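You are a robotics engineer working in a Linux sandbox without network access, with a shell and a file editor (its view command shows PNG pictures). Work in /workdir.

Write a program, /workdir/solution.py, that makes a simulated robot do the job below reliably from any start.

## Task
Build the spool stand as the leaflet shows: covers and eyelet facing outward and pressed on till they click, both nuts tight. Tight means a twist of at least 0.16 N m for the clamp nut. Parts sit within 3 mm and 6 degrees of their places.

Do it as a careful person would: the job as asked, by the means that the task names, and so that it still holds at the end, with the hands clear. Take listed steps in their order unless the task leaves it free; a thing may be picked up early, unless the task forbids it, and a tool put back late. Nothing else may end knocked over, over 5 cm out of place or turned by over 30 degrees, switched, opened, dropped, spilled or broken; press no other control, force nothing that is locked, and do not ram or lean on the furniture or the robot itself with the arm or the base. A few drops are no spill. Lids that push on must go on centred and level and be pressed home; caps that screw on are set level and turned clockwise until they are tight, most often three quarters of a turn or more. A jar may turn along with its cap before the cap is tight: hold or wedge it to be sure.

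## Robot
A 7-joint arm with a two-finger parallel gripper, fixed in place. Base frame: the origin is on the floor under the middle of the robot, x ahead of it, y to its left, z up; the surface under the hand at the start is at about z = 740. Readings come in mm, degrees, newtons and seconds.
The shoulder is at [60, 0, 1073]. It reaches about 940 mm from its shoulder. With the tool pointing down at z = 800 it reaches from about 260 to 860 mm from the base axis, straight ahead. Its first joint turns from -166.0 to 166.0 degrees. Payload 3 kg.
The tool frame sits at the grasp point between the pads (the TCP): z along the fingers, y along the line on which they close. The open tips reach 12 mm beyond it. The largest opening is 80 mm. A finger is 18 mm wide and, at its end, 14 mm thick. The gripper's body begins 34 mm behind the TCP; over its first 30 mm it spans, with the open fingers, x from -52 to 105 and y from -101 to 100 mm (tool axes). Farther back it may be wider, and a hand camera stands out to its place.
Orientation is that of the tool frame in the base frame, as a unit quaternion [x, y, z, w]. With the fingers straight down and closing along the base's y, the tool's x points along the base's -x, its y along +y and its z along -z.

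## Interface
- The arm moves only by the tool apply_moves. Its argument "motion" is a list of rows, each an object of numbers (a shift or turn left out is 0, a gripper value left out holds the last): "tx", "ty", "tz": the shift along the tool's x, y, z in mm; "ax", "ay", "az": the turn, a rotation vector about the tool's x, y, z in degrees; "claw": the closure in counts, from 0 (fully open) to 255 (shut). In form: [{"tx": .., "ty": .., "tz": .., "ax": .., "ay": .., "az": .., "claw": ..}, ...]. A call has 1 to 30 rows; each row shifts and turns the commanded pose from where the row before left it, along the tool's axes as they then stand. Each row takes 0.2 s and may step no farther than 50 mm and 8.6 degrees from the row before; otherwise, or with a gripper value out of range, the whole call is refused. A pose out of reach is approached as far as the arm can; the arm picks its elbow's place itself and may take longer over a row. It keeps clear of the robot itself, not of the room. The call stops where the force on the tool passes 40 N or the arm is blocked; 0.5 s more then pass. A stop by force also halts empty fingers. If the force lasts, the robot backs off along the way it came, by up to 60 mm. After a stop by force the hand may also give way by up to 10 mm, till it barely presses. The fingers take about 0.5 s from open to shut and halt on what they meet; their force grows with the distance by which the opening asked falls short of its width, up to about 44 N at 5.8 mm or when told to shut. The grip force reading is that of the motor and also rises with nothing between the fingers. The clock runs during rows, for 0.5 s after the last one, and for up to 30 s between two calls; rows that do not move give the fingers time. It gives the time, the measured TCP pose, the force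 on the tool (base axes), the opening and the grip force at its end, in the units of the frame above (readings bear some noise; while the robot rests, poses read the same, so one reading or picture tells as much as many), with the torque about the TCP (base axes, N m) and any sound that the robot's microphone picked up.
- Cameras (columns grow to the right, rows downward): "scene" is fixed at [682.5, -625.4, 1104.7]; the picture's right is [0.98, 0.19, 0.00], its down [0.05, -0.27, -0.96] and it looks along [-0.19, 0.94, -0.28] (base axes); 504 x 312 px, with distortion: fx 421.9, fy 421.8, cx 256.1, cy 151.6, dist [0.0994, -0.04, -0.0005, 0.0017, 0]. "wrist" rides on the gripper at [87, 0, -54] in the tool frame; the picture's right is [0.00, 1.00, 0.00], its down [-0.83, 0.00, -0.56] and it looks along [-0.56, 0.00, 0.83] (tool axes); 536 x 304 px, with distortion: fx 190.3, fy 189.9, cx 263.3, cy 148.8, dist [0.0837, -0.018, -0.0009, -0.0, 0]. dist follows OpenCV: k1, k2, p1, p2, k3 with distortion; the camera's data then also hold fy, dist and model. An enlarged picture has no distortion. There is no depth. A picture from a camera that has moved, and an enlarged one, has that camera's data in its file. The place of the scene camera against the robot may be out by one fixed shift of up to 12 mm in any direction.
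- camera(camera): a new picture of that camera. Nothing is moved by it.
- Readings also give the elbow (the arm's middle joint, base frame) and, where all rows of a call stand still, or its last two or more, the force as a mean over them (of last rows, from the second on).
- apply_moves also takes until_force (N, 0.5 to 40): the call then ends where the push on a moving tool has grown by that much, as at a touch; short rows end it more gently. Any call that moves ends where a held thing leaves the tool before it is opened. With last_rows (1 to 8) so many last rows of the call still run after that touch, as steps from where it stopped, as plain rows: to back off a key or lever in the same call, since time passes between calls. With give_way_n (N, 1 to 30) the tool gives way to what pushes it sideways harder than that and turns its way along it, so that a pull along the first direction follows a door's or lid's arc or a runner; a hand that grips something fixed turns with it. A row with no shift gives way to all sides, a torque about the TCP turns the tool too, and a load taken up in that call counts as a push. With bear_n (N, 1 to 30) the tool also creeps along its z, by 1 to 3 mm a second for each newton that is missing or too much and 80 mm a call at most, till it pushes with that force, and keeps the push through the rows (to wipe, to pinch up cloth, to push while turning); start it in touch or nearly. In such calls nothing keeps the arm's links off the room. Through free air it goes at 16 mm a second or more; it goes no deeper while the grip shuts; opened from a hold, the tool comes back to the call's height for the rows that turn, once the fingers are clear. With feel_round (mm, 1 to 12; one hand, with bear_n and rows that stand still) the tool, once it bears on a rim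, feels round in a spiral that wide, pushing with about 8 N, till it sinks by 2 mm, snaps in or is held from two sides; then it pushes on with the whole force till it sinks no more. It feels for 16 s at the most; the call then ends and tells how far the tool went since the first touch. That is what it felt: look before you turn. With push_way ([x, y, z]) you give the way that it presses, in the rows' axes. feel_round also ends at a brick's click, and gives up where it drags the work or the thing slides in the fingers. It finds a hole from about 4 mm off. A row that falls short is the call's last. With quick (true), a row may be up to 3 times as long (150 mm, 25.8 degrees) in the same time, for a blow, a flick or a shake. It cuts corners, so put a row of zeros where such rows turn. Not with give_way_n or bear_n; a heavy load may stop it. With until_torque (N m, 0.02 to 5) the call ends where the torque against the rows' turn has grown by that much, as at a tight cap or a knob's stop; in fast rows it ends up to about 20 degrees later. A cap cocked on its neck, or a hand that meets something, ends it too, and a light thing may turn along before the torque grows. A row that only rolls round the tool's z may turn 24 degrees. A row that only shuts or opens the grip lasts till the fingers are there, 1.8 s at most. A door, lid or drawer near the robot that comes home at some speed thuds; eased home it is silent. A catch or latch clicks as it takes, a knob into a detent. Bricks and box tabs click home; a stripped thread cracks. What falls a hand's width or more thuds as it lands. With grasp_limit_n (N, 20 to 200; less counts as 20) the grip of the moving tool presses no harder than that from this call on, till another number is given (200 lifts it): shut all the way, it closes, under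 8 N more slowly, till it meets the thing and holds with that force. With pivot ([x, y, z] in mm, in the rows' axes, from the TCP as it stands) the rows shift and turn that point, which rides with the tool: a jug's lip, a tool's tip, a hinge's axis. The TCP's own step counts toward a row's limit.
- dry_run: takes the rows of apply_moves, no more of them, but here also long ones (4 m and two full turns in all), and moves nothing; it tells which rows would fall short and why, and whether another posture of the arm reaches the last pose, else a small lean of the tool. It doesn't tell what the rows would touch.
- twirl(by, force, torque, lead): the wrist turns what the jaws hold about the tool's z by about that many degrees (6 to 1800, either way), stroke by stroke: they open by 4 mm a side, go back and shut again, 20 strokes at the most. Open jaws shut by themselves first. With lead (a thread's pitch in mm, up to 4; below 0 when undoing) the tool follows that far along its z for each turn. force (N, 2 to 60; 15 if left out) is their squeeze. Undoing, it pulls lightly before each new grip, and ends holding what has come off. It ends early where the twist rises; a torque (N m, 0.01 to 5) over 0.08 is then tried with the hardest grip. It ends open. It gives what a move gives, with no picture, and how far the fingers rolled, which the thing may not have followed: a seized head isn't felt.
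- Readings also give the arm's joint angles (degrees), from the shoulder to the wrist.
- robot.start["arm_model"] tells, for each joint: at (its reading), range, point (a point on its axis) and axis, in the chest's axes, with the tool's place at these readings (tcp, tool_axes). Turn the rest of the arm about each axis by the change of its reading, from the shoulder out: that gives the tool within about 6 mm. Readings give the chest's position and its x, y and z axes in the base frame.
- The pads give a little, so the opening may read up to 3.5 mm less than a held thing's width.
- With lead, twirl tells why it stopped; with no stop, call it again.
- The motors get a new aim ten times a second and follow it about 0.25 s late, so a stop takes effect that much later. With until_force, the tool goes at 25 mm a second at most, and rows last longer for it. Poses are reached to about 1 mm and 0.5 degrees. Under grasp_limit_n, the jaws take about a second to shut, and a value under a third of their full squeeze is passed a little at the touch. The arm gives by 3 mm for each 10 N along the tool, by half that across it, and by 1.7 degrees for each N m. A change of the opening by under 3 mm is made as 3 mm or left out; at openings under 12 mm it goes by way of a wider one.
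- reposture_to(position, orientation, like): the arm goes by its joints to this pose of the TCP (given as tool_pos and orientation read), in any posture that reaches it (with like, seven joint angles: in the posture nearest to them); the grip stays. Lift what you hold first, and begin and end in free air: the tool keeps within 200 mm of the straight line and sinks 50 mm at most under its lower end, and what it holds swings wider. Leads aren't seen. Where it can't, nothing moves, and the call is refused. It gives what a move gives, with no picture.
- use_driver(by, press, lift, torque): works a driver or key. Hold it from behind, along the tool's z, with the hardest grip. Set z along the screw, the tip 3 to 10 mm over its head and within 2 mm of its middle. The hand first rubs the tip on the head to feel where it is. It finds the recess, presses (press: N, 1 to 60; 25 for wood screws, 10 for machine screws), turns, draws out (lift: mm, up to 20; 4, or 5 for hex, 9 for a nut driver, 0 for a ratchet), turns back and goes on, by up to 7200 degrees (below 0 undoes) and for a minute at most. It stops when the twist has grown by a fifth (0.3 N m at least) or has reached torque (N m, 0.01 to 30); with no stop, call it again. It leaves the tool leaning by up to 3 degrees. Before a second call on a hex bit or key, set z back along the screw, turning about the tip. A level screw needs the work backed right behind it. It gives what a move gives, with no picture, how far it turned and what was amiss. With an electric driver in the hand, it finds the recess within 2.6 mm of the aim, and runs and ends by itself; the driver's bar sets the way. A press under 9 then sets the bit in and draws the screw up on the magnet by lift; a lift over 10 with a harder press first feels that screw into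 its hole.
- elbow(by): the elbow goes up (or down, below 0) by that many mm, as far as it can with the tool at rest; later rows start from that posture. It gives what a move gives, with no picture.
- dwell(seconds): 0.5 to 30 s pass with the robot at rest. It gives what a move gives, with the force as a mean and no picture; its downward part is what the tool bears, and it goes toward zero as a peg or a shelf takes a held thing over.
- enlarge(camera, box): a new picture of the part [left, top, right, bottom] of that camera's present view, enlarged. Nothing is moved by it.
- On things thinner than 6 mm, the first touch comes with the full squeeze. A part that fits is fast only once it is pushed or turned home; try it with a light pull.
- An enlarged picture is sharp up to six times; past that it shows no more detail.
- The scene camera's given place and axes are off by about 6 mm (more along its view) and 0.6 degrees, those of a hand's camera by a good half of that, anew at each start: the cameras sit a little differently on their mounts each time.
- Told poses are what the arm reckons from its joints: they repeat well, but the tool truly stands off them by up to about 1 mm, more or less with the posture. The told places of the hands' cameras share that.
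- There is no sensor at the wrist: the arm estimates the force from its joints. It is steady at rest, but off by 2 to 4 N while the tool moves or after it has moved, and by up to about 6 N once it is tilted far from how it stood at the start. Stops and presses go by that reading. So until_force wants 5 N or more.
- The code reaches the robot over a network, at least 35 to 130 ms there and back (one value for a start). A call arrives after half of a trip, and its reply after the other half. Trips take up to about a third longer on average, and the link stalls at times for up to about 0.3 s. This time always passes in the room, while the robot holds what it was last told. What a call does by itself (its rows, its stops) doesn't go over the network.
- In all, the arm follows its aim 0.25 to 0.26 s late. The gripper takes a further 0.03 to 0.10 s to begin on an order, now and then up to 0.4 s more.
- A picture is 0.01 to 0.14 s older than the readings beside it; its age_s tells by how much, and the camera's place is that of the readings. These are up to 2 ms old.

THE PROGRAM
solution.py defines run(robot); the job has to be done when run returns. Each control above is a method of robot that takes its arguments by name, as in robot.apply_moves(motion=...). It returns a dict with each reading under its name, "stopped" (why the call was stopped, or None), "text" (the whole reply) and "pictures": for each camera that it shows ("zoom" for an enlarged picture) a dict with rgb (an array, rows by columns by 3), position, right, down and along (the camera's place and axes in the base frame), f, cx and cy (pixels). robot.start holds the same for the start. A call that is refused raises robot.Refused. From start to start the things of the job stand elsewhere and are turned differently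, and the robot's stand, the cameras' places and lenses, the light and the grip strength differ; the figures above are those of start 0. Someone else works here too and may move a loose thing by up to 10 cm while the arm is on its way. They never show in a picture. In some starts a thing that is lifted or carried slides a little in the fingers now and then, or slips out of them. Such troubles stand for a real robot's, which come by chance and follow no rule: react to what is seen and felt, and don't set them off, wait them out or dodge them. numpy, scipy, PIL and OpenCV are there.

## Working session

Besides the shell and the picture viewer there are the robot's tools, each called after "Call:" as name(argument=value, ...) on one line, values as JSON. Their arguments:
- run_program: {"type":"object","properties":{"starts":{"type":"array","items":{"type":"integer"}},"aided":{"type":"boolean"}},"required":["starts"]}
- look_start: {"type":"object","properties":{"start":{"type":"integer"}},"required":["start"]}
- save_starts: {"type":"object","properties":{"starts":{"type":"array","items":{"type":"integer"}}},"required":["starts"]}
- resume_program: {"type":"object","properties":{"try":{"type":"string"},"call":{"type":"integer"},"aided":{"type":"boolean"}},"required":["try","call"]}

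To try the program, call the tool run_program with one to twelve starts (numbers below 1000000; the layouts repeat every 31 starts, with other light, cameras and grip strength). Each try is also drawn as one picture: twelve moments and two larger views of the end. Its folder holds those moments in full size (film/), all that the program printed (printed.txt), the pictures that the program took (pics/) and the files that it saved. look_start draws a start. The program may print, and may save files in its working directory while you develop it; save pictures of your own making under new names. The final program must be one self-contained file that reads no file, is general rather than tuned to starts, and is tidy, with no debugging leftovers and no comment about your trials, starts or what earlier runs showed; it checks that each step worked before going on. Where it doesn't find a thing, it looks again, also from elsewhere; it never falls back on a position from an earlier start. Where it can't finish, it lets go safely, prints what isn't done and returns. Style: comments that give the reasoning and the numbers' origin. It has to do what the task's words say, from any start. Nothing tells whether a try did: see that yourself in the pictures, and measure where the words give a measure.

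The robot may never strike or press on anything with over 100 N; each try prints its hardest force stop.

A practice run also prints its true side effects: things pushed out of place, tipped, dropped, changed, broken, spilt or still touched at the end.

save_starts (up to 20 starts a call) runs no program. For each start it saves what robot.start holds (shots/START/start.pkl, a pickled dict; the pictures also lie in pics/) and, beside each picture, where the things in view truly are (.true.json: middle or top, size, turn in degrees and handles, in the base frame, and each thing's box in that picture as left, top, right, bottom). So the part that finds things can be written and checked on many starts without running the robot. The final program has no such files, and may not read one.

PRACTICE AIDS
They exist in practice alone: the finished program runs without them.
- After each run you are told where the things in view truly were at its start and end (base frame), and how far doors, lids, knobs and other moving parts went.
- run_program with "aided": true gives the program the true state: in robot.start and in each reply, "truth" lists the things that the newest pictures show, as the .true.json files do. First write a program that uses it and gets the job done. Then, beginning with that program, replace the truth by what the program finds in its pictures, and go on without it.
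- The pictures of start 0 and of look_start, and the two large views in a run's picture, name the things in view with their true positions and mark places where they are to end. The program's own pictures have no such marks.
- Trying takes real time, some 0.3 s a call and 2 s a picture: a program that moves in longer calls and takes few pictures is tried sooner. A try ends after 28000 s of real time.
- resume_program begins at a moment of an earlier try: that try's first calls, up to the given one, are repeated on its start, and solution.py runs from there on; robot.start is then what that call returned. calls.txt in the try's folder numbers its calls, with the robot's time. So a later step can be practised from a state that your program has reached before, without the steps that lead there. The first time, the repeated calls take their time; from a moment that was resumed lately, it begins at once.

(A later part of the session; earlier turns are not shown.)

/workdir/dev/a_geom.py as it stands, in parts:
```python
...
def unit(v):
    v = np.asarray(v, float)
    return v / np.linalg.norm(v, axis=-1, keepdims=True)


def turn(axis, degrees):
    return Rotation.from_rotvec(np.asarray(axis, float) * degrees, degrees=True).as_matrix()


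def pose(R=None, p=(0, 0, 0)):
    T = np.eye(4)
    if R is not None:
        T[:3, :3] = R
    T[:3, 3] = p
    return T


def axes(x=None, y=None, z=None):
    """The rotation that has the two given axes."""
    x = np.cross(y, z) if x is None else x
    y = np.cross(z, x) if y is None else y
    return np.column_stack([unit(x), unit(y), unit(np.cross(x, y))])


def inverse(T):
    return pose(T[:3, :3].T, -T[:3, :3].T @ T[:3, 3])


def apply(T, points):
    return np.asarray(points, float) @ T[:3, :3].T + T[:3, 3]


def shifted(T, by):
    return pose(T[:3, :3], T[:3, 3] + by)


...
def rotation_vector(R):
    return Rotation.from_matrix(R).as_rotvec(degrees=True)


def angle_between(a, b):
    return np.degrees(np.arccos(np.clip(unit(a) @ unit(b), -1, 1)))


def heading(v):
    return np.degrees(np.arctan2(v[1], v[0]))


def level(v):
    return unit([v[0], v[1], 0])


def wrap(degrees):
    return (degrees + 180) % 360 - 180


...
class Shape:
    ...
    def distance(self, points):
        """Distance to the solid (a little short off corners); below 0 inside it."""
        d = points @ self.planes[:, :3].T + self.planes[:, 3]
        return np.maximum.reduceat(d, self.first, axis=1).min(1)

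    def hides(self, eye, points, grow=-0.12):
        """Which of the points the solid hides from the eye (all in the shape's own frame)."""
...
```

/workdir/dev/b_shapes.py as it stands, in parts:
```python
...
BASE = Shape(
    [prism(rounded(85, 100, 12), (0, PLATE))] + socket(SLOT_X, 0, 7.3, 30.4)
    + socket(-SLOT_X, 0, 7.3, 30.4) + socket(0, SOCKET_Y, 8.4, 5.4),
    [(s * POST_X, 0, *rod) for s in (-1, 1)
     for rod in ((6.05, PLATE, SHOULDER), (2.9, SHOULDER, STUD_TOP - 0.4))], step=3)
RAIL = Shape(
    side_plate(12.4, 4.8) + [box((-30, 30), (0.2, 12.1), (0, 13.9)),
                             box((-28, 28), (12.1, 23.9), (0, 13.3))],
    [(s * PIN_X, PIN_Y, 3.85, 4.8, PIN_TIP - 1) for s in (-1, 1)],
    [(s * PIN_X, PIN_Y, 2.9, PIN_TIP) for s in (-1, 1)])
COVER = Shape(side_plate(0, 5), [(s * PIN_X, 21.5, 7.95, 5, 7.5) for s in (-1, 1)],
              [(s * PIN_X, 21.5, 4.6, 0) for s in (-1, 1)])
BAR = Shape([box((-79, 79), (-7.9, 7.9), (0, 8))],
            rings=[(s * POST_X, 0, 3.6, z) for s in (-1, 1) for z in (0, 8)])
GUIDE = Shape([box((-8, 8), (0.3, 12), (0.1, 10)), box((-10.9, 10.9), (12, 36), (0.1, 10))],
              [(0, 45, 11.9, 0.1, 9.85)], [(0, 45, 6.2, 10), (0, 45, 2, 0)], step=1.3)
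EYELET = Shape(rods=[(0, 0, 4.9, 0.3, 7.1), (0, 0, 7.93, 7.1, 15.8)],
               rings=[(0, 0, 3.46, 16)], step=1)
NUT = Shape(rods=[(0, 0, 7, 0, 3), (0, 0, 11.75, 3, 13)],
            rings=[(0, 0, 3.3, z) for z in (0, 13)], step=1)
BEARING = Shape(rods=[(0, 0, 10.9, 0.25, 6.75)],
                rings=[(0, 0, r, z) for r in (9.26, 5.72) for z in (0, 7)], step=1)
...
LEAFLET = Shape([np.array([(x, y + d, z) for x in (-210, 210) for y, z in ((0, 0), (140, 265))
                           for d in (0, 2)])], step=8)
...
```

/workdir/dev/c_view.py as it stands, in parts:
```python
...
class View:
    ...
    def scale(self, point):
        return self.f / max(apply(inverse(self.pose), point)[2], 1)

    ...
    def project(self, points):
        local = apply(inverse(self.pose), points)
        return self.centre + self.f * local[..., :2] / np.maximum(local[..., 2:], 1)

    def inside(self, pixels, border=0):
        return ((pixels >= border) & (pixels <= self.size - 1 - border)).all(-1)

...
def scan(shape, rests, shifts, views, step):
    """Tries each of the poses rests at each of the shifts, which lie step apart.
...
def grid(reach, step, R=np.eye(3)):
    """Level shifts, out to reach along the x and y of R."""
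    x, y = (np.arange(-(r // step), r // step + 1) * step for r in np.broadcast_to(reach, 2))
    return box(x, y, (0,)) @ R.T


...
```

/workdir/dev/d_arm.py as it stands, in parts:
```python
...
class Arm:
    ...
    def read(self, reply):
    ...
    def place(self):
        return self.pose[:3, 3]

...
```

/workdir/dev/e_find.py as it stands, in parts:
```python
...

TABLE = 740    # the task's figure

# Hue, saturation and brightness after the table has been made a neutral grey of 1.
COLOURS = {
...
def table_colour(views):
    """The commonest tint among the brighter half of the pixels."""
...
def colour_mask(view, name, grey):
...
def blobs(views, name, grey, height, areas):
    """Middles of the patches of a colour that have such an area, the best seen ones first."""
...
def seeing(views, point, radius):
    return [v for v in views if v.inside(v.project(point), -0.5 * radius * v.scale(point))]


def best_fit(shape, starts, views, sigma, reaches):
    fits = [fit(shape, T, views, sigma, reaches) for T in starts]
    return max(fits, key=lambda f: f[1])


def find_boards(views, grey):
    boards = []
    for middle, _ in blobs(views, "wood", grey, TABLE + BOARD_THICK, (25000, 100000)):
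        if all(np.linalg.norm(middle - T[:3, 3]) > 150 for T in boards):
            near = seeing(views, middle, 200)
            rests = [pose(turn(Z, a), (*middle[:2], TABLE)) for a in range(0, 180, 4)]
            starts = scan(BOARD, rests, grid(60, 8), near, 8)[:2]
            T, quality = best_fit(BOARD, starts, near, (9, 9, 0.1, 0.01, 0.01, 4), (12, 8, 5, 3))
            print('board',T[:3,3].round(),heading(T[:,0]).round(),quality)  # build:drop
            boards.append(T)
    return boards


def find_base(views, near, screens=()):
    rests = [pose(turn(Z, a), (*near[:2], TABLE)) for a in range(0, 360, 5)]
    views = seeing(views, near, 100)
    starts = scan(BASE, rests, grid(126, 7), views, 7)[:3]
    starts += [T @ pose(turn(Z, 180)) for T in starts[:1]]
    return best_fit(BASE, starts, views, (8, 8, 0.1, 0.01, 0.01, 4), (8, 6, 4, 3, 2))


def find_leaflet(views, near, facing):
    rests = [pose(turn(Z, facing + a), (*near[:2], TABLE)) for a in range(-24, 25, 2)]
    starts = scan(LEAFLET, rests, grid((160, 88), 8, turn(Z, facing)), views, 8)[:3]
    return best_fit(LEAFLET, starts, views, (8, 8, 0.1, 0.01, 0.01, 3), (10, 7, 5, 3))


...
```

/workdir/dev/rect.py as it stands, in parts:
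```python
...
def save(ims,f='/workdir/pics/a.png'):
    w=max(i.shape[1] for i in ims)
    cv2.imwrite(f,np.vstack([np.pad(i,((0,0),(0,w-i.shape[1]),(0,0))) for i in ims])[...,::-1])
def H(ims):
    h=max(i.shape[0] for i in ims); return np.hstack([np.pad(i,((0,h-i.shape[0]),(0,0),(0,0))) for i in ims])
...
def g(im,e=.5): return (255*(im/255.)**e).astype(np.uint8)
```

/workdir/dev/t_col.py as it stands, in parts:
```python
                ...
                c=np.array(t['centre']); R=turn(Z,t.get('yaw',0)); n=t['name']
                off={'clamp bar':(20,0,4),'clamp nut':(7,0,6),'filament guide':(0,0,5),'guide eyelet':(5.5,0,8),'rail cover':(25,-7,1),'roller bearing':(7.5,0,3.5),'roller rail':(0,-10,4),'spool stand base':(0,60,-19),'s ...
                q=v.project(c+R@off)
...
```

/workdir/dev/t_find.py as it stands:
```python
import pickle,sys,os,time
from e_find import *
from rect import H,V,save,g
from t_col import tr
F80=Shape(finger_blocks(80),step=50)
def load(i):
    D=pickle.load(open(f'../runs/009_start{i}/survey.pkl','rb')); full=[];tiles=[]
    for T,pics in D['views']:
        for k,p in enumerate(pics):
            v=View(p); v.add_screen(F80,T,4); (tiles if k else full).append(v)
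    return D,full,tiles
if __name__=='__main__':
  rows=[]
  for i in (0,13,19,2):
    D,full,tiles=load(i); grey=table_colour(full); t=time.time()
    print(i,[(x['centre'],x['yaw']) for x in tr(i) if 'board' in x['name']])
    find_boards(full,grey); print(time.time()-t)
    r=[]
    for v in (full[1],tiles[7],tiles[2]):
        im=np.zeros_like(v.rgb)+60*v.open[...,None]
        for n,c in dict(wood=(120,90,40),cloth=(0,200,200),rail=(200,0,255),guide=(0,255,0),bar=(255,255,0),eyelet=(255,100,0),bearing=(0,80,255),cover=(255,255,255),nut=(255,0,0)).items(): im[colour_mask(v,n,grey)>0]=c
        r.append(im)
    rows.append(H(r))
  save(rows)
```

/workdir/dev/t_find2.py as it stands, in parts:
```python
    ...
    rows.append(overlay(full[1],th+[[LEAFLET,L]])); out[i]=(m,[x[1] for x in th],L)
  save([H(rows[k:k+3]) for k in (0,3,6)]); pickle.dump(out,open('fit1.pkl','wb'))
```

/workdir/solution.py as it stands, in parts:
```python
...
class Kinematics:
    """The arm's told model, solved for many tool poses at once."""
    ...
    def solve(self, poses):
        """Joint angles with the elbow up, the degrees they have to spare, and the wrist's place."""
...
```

View /workdir/pics/a.png

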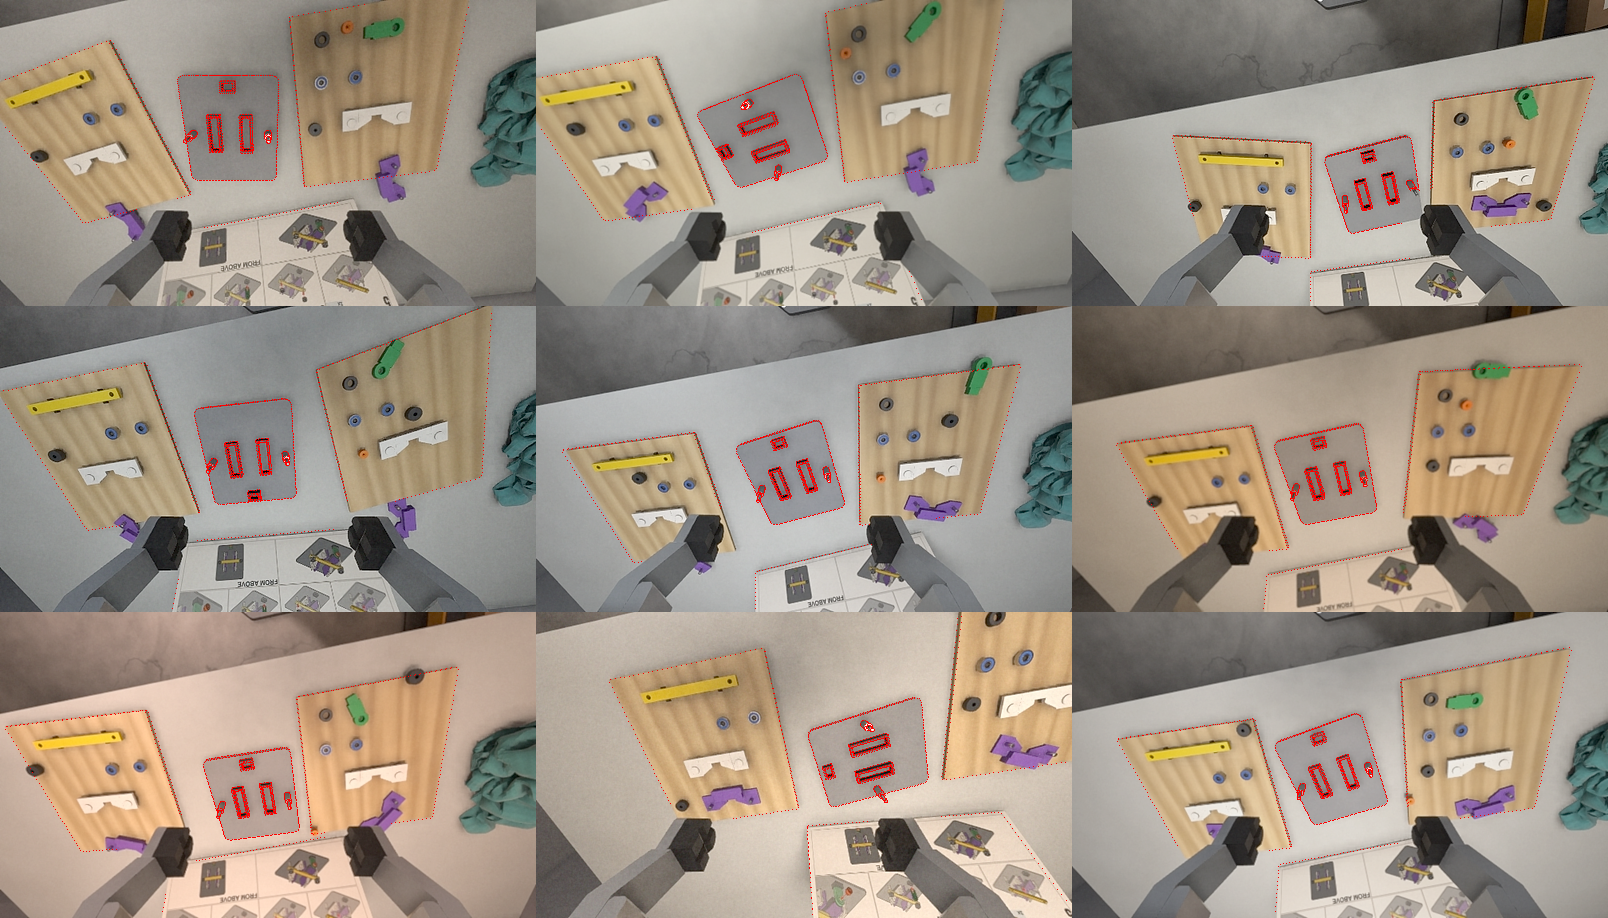

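```bash
cd /workdir/dev; python3 - <<'E'
s=open('e_find.py').read()
s=s.replace("(9, 9, 0.1, 0.01, 0.01, 4)","LEVEL").replace("(8, 8, 0.1, 0.01, 0.01, 4)","LEVEL").replace("(8, 8, 0.1, 0.01, 0.01, 3)","LEVEL")
s=s.replace('''TABLE = 740    # the task's figure
''','''TABLE = 740    # the task's figure
LEVEL = (8, 8, 1e-3, 1e-3, 1e-3, 4)    # the freedom of a thing that stands flat on the table
''')
s=s.replace('''    return [v for v in views if v.inside(v.project(point), -0.5 * radius * v.scale(point))]
''','''    """The views that take in a place, those first that have it nearest their middle."""
    views = [v for v in views if v.inside(v.project(point), -0.5 * radius * v.scale(point))]
    return sorted(views, key=lambda v: np.linalg.norm(v.project(point) - v.size / 2))
''')
s=s.replace("starts = scan(BASE, rests, grid(126, 7), views, 7)[:3]","starts = scan(BASE, rests, grid(126, 7), views[:1], 7)[:3]")
s+='''

def resting(kind, up, yaw, place):
    """The pose of a part that has its own direction up on top, and its foot at place."""
    R = turn(Z, yaw) @ axes(x=X, z=unit(up)).T
    corners = np.vstack(kind.shape.corners) @ R.T
    return pose(R, place - np.r_[(R @ kind.shape.middle)[:2], corners[:, 2].min()])


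def colour_share(kind, T, view, grey):
    """How well the part's outline and the patch of its colour cover each other."""
    drawn = np.zeros_like(view.open)
    for corners in kind.shape.corners:
        outline = cv2.convexHull(view.project(apply(T, corners)).round().astype(np.int32))
        cv2.fillConvexPoly(drawn, outline, 1)
    drawn &= view.open
    mask = colour_mask(view, kind.name, grey)
    around = cv2.dilate(drawn, np.ones((3, 3), np.uint8),
                        iterations=int(5 * view.scale(T[:3, 3])) + 1)
    return (mask & drawn).sum() / max(1, ((mask & around) | drawn).sum())


def recognise(kind, seed, view, views, grey, ground, likely=Z):
    """The part that best explains a patch of its colour, and how well it does."""
    shape = kind.shape
    step = np.clip(shape.radius / 12, 1.5, 3)
    views = seeing(views, seed, shape.radius)[:4]
    best = None, 0
    for up in kind.ups:
        yaws = [0] if kind.round and abs(up[2]) > 0.9 else range(0, 360, 6 if step > 2.5 else 10)
        rests = [resting(kind, up, a, np.r_[seed[:2], ground + 3]) for a in yaws]
        # The patch's middle was taken at a guessed height, so it is off along the line of sight.
        ray = view.eye - seed
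        rests = [shifted(T, np.r_[ray[:2] / ray[2] * (apply(T, shape.middle) - seed)[2], 0])
                 for T in rests]
        starts = scan(shape, rests, grid(3 + 0.3 * shape.radius, step), [view], step)
        others = [T for T in starts if angle_between(T[:3, 0], starts[0][:3, 0]) > 40]
        tilt = 0.5 if kind.round else 1.5
        T, quality = best_fit(shape, starts[:1] + others[:1], views,
                              (3, 3, 3, tilt, tilt, 4), (4, 3, 3, 2, 1.5, 1))
        share = colour_share(kind, T, view, grey)
        print('    ',kind.name,up,apply(T,shape.middle).round(),round(quality,2),round(share,2)) if DEBUG else 0  # build:drop
        merit = min(1, share / kind.coloured) * quality + 0.04 * (unit(up) @ likely > 0.9)
        if merit > best[1]:
            best = T, merit
    return best
DEBUG=0  # build:drop
'''
open('e_find.py','w').write(s)
E
cat > t_find3.py <<'E'
from t_find2 import *
import e_find
from types import SimpleNamespace as NS
K=[NS(name='rail',shape=RAIL,ups=[Z,Y,(0,.12,-1)],round=0,area=4000,coloured=.8,n='roller rail'),NS(name='cover',shape=COVER,ups=[Z,Y,-Z],round=0,area=3300,coloured=.8,n='rail cover'),
NS(name='bar',shape=BAR,ups=[Z,Y],round=0,area=2600,coloured=.8,n='clamp bar'),NS(name='guide',shape=GUIDE,ups=[Z,Y,-Z],round=0,area=1200,coloured=.7,n='filament guide'),
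NS(name='eyelet',shape=EYELET,ups=[Z,Y,-Z],round=1,area=220,coloured=.6,n='guide eyelet'),NS(name='bearing',shape=BEARING,ups=[Z,Y],round=1,area=270,coloured=.25,n='roller bearing'),NS(name='nut',shape=NUT,ups=[Z,Y,-Z],round=1,area=480,coloured=.7,n='clamp nut')]
F=pickle.load(open('fit1.pkl','rb'))
for i in map(int,sys.argv[1:]):
    D,full,tiles=load(i); grey=table_colour(full); m,th,L=F[i]
    for v in full+tiles: v.pose=v.told@m
    for k in K:
        t=time.time(); tried=[]; o=[]
        for seed,v in blobs(tiles,k.name,grey,TABLE+18,(.3*k.area,2.2*k.area)):
            if any(np.linalg.norm(seed-s)<max(14,k.shape.radius*.5) for s in tried): continue
            if LEAFLET.hides(apply(inverse(L),v.eye),apply(inverse(L),seed[None]-[0,0,14]),3)[0]: continue
            if min(np.linalg.norm(seed-T[:3,3]) for T in th)>300: continue
            if k.name=='nut' and BASE.distance(apply(inverse(th[0]),seed[None]-[0,0,12]))[0]<5: continue
            tried.append(seed); T,q=recognise(k,seed,v,tiles,grey,748)
            if T is None: continue
            c=apply(T,k.shape.middle); x=min([x for x in tr(i) if x['name']==k.n],key=lambda x:np.linalg.norm(c-x['centre']),default=None)
            d=c-x['centre'] if x else np.ones(3)*999
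            o.append(f"{q:.2f}"+(f" {d.round()} {wrap(heading(T[:,0])-x['yaw'])*(not k.round):.0f} up{T[2,:3].round(1)}" if np.linalg.norm(d)<20 else ' x'))
        print(i,k.name,f'{time.time()-t:.1f}s',' | '.join(o).replace('. ',' ').replace('.]',']'))
E
python3 t_find3.py 0 13 19
```

```text
0 rail 2.2s 0.72 [ 1  2 -0] -0 up[-0.1  0   1 ] | 0.31 [ 0 -8 -1] 4 up[ 0   0.1 -1 ]
0 cover 12.7s 0.73 [ 2  2 -1] -0 up[0  0.1 1 ] | 0.23 x | 0.21 x | 0.17 x | 0.18 x | 0.05 x | 0.78 [ 3  1 -1] 0 up[0 0 1] | 0.15 x | 0.37 [-5 12 -6] -180 up[ 0   0.2 -1 ] | 0.17 x | 0.12 x | 0.21 x | 0.04 x | 0.15 x | 0.07 x
0 bar 1.4s 1.03 [ 3  1 -1] -180 up[-0  -0.1  1 ] | 0.66 [-9 11  0] 180 up[-0  -0.1  1 ]
0 guide 0.4s 0.94 [ 2  1 -1] -0 up[ 0 -0  1]
0 eyelet 0.2s 0.89 [ 2  1 -0] -0 up[-0  0  1]
0 bearing 0.7s 0.73 [ 1  2 -1] 0 up[-0  0  1] | 0.65 [ 2  1 -1] 0 up[ 0 -0  1] | 0.75 [3 1 0] 0 up[-0  0  1] | 0.64 [2 1 0] 0 up[-0  0  1]
0 nut 5.1s 0.47 x | 0.22 x | 1.00 [1 1 0] 0 up[-0 -0  1] | 0.21 x | 0.21 x | 0.23 x | 0.09 x | 0.91 [ 5  1 -2] -0 up[-0 -0  1] | 0.19 x | 0.58 x | 0.65 x | 0.15 x | 0.05 x | 0.05 x | 0.29 x | 0.06 x | 0.07 x | 0.14 x | 0.08 x | 0.08 x | 0.11 x | 0.08 x | 0.06 x
13 rail 1.0s 0.30 [-9  0 -1] 2 up[0 0 1]
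13 cover 8.8s 0.26 x | 0.20 x | 0.66 [-0  2 -3] -180 up[-0  0 -1] | 0.63 [ 2  3 -2] -1 up[0 0 1] | 0.24 x | 0.39 x | 0.15 x | 0.45 x | 0.25 x | 0.39 x | 0.26 x
13 bar 0.7s 0.86 [ 1  1 -1] -180 up[ 0  -0.1  1 ]
13 guide 0.4s 0.66 [-1  1  3] 0 up[-0  0  1]
13 eyelet 0.2s 0.79 [-1  2 -1] 0 up[-0 -0  1]
13 bearing 0.6s 0.70 [ 0  2 -1] 0 up[-0 -0  1] | 0.64 [ 0  2 -1] 0 up[-0 -0  1] | 0.62 [-0  2  1] 0 up[-0  0  1] | 0.52 [1 1 1] 0 up[-0 -0  1]
13 nut 6.4s 0.09 x | 0.06 x | 0.06 x | 0.40 x | 0.27 x | 0.07 x | 0.24 x | 0.38 x | 0.25 x | 0.07 x | 0.84 [ 4  1 -3] 0 up[-0 -0  1] | 0.09 x | 0.50 x | 0.21 x | 0.47 x | 0.39 [-8  1  2] 0 up[0 0 1] | 0.21 x | 0.13 x | 0.28 x | 0.05 x | 0.15 x | 0.47 x | 0.12 x | 0.23 x | 0.05 x | 0.10 x | 0.10 x | 0.07 x | 0.07 x | 0.09 x | 0.09 x
19 rail 1.1s 0.79 [ 1  3 -1] -0 up[0 0 1]
19 cover 11.0s 0.35 x | 0.23 x | 0.31 x | 0.17 x | 0.67 [ 1  2 -3] 180 up[ 0   0.1 -1 ] | 0.14 x | 0.27 x | 0.23 x | 0.26 x | 0.33 x | 0.29 x | 0.37 [10 -4 -3] 1 up[0 0 1] | 0.36 x
19 bar 0.7s 0.71 [ 2  0 -0] -179 up[ 0 -0  1]
19 guide 0.5s 0.61 [-1 -0  5] 1 up[-0  0  1]
19 eyelet 0.3s 0.61 [1 0 0] -0 up[ 0 -0  1]
19 bearing 0.6s 0.49 [1 2 0] 0 up[-0 -0  1] | 0.57 [ 2  2 -1] 0 up[ 0 -0  1] | 0.67 [2 0 1] 0 up[-0 -0  1] | 0.66 [2 1 1] 0 up[-0 -0  1]
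19 nut 5.6s 0.07 x | 0.08 x | 0.41 x | 0.77 [ 0  1 -0] 0 up[-0 -0  1] | 0.07 x | 0.25 x | 0.23 x | 0.13 x | 0.17 x | 0.19 x | 0.29 x | 0.73 [ 2  0 -0] -0 up[-0 -0  1] | 0.16 x | 0.07 x | 0.09 x | 0.17 x | 0.09 x | 0.06 x | 0.11 x | 0.06 x | 0.04 x | 0.14 x | 0.08 x | 0.09 x | 0.14 x
```

```bash
cd /workdir/dev; cat > t_m.py <<'E'
import pickle,numpy as np,cv2
from rect import H,V,save,g
D=pickle.load(open('../runs/007_start10/meas.pkl','rb'))
print({k:len(v) for k,v in D.items() if hasattr(v,'__len__')})
ims=[g(p['rgb'],.6) for p in D['cover'][:6]]+[g(p['rgb'],.6) for p in D['bearing'][:3]]+[g(p['rgb'],.6) for p in D['nut'][1:4]]
save([H(ims[k:k+3]) for k in range(0,len(ims),3)])
E
python3 t_m.py
```

```text
{'hand': 0, 'base': 36, 'rail': 5, 'cover': 5, 'guide': 5, 'eyelet': 5, 'nut': 5, 'bar': 3, 'bearing': 3, 'fingers': 4}
```

View /workdir/pics/a.png

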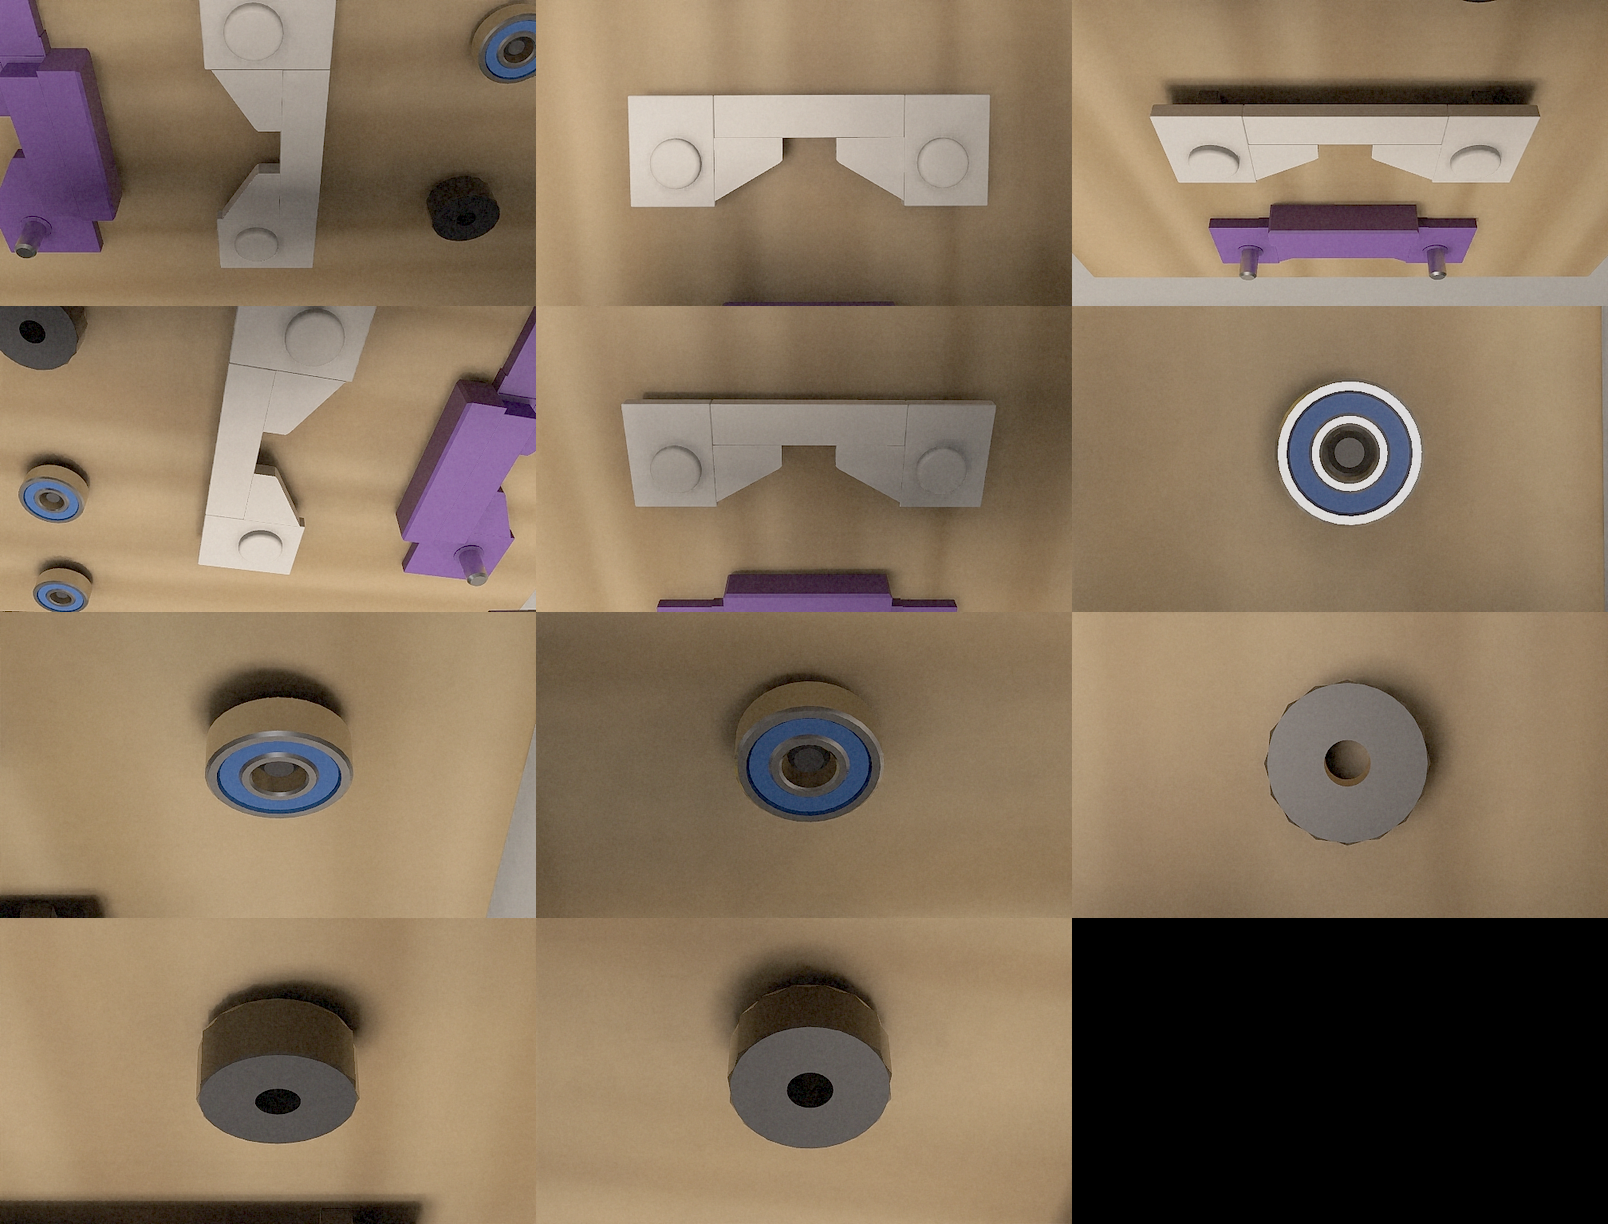

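```bash
cd /workdir/dev; cp d_arm.py old_arm.py; cat > d_arm.py <<'E'
from b_shapes import *  # build:drop


# ---------------------------------------------------------------- the arm

DOWN = np.diag([-1.0, 1, -1])


class Setback(Exception):
    """A move didn't go as planned; the step looks again and begins anew."""


def upright(yaw):
    """The tool pointing down, its camera looking out toward the heading yaw."""
    return turn(Z, yaw) @ DOWN


def lean_and_yaw(R):
    """Splits an orientation into a lean from the vertical (rotation vector) and a yaw."""
    axis = np.cross(-Z, R[:, 2])
    lean = axis * angle_between(-Z, R[:, 2]) / max(np.linalg.norm(axis), 1e-9)
    return lean, heading(-(turn(lean, -1) @ R)[:, 0])


def signed_angle(a, b, about):
    return np.degrees(np.arctan2((np.cross(a, b) * about).sum(-1), (a * b).sum(-1)))


class Reach:
    """How the arm stands, elbow up, at many tool poses at once; sizes from its told model."""

    def __init__(self, start):
        model = start["arm_model"]
        chest = pose(np.array(start["chest axes"]).T, start["chest position"])
        points, hinges = apply(chest, model["point"]), unit(model["axis"]) @ chest[:3, :3].T
        tool = chest @ pose(np.array(model["tool_axes"]).T, model["tcp"])
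        self.shoulder, elbow, wrist = points[1], points[3], points[5]
        self.upper, self.fore = (np.linalg.norm(elbow - p) for p in (self.shoulder, wrist))
        self.crank = np.radians(angle_between(wrist - elbow, hinges[4]))
        self.length = (tool[:3, 3] - wrist) @ tool[:3, 2]
        self.offset = np.linalg.norm(np.cross(tool[:3, 3] - wrist, tool[:3, 2]))
        self.roll_zero = model["at"][6] - signed_angle(hinges[5], tool[:3, 1], tool[:3, 2])
        self.roll_range = model["range"][6]

    def posture(self, poses):
        """The length that the arm has to spare, and the angles of the wrist's three joints."""
        z, y = poses[:, :3, 2], poses[:, :3, 1]
        hub = poses[:, :3, 3] - self.length * z - self.shoulder
        forearm = unit(hub * (1, 1, 0))
        for _ in range(6):
            hinge = unit(np.cross(forearm, z) + 1e-9)
            wrist = hub - self.offset * np.cross(z, hinge)
            far, out = np.linalg.norm(wrist, axis=1), unit(wrist * (1, 1, 0))
            corner = (far ** 2 + self.fore ** 2 - self.upper ** 2) / (2 * far * self.fore)
            slope = np.arcsin(wrist[:, 2] / far) - np.arccos(np.clip(corner, -1, 1)) - self.crank
            forearm = unit(forearm + 2 * (out * np.cos(slope)[:, None] + np.outer(np.sin(slope), Z)))
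        return (self.upper + self.fore - far, signed_angle(np.cross(Z, out), hinge, forearm),
                signed_angle(forearm, z, hinge), wrap(self.roll_zero + signed_angle(hinge, y, z)))

    def strain(self, poses):
        """0 for easy poses, 1 at a limit: arm straight or folded, wrist straight or wound up."""
        spare, twist, bend, roll = self.posture(np.reshape(poses, (-1, 4, 4)))
        return np.max([1 - (spare - 4) / 60, (spare - 330) / 70, (abs(twist) - 50) / 50,
                       1 - (bend - 14) / 20, 1 - (self.roll_range[1] - 12 - abs(roll)) / 25,
                       0 * spare], axis=0)


class Arm:
    """Moves the tool and keeps its newest readings."""

    def __init__(self, robot):
        self.robot = robot
        self.reach = Reach(robot.start)
        self.clicks = 0
        self.read(robot.start)

    def read(self, reply):
        self.reply = reply
        self.pose = pose(Rotation.from_quat(reply["orientation"]).as_matrix(), reply["tool_pos"])
        self.force = np.array(reply["ft_force"])
        self.torque = np.array(reply["wrist_torque"])
        self.joints = np.array(reply["joint angles"])
        self.opening = reply["opening"]
        self.clicks += str(reply.get("sound")).count("click")
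        NOTE(reply)  # build:dev
        return not reply["stopped"]

    @property
    def place(self):
        return self.pose[:3, 3]

    def send(self, rows, **options):
        for i in range(0, len(rows), 30):
            if not self.read(self.robot.apply_moves(motion=rows[i:i + 30], **options)):
                return False
        return True

    def follow(self, poses, step=45.0, opening=None, still=0, **options):
        """Goes through the poses in straight legs; False where the move was stopped.

        The rows are steps from the measured pose, so they also make up for its last error.
        """
        rows, here = [], self.pose
        for goal in poses:
            shift = goal[:3, 3] - here[:3, 3]
            spin = rotation_vector(here[:3, :3].T @ goal[:3, :3])
            n = max(1, int(np.ceil(max(np.linalg.norm(shift) / step, np.linalg.norm(spin) / 8.3))))
            for k in range(n):
                local = (here[:3, :3] @ turn(spin, k / n)).T @ shift
                rows.append(dict(zip(("tx", "ty", "tz", "ax", "ay", "az"),
                                     map(float, np.r_[local, spin] / n))))
            here = goal
        if opening is not None:
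            rows[0]["claw"] = self.counts(opening)
        return self.send(rows + [{"tz": 0}] * still, **options)

    def nudge(self, by, **options):
        """Shifts the commanded pose, whatever the tool lags behind it."""
        return self.follow([shifted(self.pose, by)], **options)

    def settle(self, goal, within=0.3):
        """Works off the up to 1 mm by which the joints' friction leaves the tool short.

        Full corrections only swing it from side to side, so each is a part of the error.
        """
        for share in (0.8, 0.6, 0.6, 0.5, 0.5, 0.5):
            shift = goal[:3, 3] - self.place
            spin = rotation_vector(goal[:3, :3] @ self.pose[:3, :3].T)
            if np.linalg.norm(shift) < within and np.linalg.norm(spin) < within:
                break
            self.follow([pose(turn(spin, share) @ self.pose[:3, :3], self.place + share * shift)])

    @staticmethod
    def counts(opening):
        return int(np.clip(round(255 * (1 - opening / 80)), 0, 255))

    def jaws(self, opening, **options):
        self.send([{"claw": self.counts(opening)}], **options)
        return self.opening

    def sweep(self, start, goal, bow=0):
        """Poses from start to goal that turn the wrist the way round that its last joint allows.

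        bow: how far the way curves in toward the robot.
        """
        (lean0, yaw0), (lean1, yaw1) = (lean_and_yaw(T[:3, :3]) for T in (start, goal))
        rolls = self.reach.posture(np.array([start, goal]))[3]
        rolls[0] = self.joints[6] + wrap(rolls[0] - self.joints[6])
        a, b = (T[:3, 3] - self.reach.shoulder for T in (start, goal))
        needed = wrap(heading(b) - heading(a)) - (rolls[1] - rolls[0])
        spin = needed + wrap(yaw1 - yaw0 - needed)
        n = int(np.ceil(max((np.linalg.norm(b - a) + 3 * bow) / 40, 0.5,
                            np.hypot(spin, np.linalg.norm(lean1 - lean0)) / 7.9)))
        return [pose(turn(lean0 + (lean1 - lean0) * t, 1) @ upright(yaw0 + spin * t),
                     start[:3, 3] + (b - a) * t - level(a + b) * bow * np.sin(np.pi * t) ** 0.5)
                for t in np.arange(1, n + 1) / (n + 1e-9)]
def NOTE(r): pass  # build:drop
E
cat > t_ik.py <<'E'
import pickle,time
from d_arm import *
from old_arm import Kinematics
D=pickle.load(open('../runs/009_start0/survey.pkl','rb'))
R=Reach(D['start']); K=Kinematics(D['start']); print(vars(R)); print(list(D['start']))
rng=np.random.default_rng(0); P=[]
for i in range(1500):
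    az=rng.uniform(0,70); P.append(pose(upright(rng.uniform(0,360))@turn(Y,rng.uniform(-55,55)),turn(Z,az)@[rng.uniform(400,900),0,770]))
P=np.array(P); t=time.time(); s=R.strain(P); a=np.array(R.posture(P)).T; print(time.time()-t); q,sp,_=K.solve(P)
ok=s<1; print(ok.mean(),(sp>0).mean(),'ok but not numeric',(ok&(sp<0)).sum())
print(np.percentile(abs(wrap(q[ok][:,4:]-a[ok][:,1:])),[50,90,99],axis=0).round(1))
print(np.c_[a,q][ok&(sp<0)].round())
E
python3 t_ik.py
```

```text
{'shoulder': array([ 6.000e+01, -1.120e-01,  1.073e+03]), 'upper': np.float64(326.56696098498935), 'fore': np.float64(392.78810441153837), 'crank': np.float64(0.21176638569974787), 'length': np.float64(207.01301000452037), 'offset': np.float64(87.92456064926552), 'roll_zero': np.float64(0.003124264200636162), 'roll_range': [-209.0, 119.0]}
['stopped', 'text', 't', 'tool_pos', 'orientation', 'ft_force', 'wrist_torque', 'opening', 'grasp_force', 'joint angles', 'elbow', 'chest position', 'chest axes', 'arm_model']
0.005523681640625
0.366 0.74 ok but not numeric 1
[[ 1.4  0.5  0.7]
 [ 8.4  3.6  4.5]
 [63.4 25.7 36.4]]
[[262.  94.  15.  54.  31.  39.  36. 140.   3. -10. 124.]]
```

```bash
cd /workdir/dev; python3 - <<'E'
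s=open('d_arm.py').read()
s=s.replace('''        self.roll_zero = model["at"][6] - signed_angle(hinges[5], tool[:3, 1], tool[:3, 2])
        self.roll_range = model["range"][6]
''','''        # The last joint's angle is counted from the middle of its range.
        self.roll_middle, self.roll_limit = np.mean(model["range"][6]), np.ptp(model["range"][6]) / 2
        self.roll_zero = (model["at"][6] - self.roll_middle
                          - signed_angle(hinges[5], tool[:3, 1], tool[:3, 2]))
''')
s=s.replace("(self.roll_range[1] - 12 - abs(roll))","(self.roll_limit - 12 - abs(roll))")
s=s.replace("        rolls[0] = self.joints[6] + wrap(rolls[0] - self.joints[6])\n","        now = self.joints[6] - self.reach.roll_middle\n        rolls[0] = now + wrap(rolls[0] - now)\n")
open('d_arm.py','w').write(s)
E
sed -i 's/ok=s<1;/a[:,3]-=45; ok=s<1;/' t_ik.py; cat >> t_ik.py <<'E'
bad=~ok&(sp>5); print('conservative',bad.sum(),[(a[bad,0]<4).sum(),(abs(a[bad,1])>100).sum(),(a[bad,2]<14).sum(),(abs(wrap(a[bad,3]+45))>152).sum()])
E
python3 t_ik.py | tail -8
```

```text
['stopped', 'text', 't', 'tool_pos', 'orientation', 'ft_force', 'wrist_torque', 'opening', 'grasp_force', 'joint angles', 'elbow', 'chest position', 'chest axes', 'arm_model']
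0.0057408809661865234
0.5426666666666666 0.74 ok but not numeric 1
[[ 1.1  0.4  0.6]
 [ 5.9  2.9  3. ]
 [46.8 23.7 25.6]]
[[262.  94.  15.  54.  31.  39.  36. 140.   3. -10. 124.]]
conservative 246 [np.int64(5), np.int64(79), np.int64(148), np.int64(62)]
```

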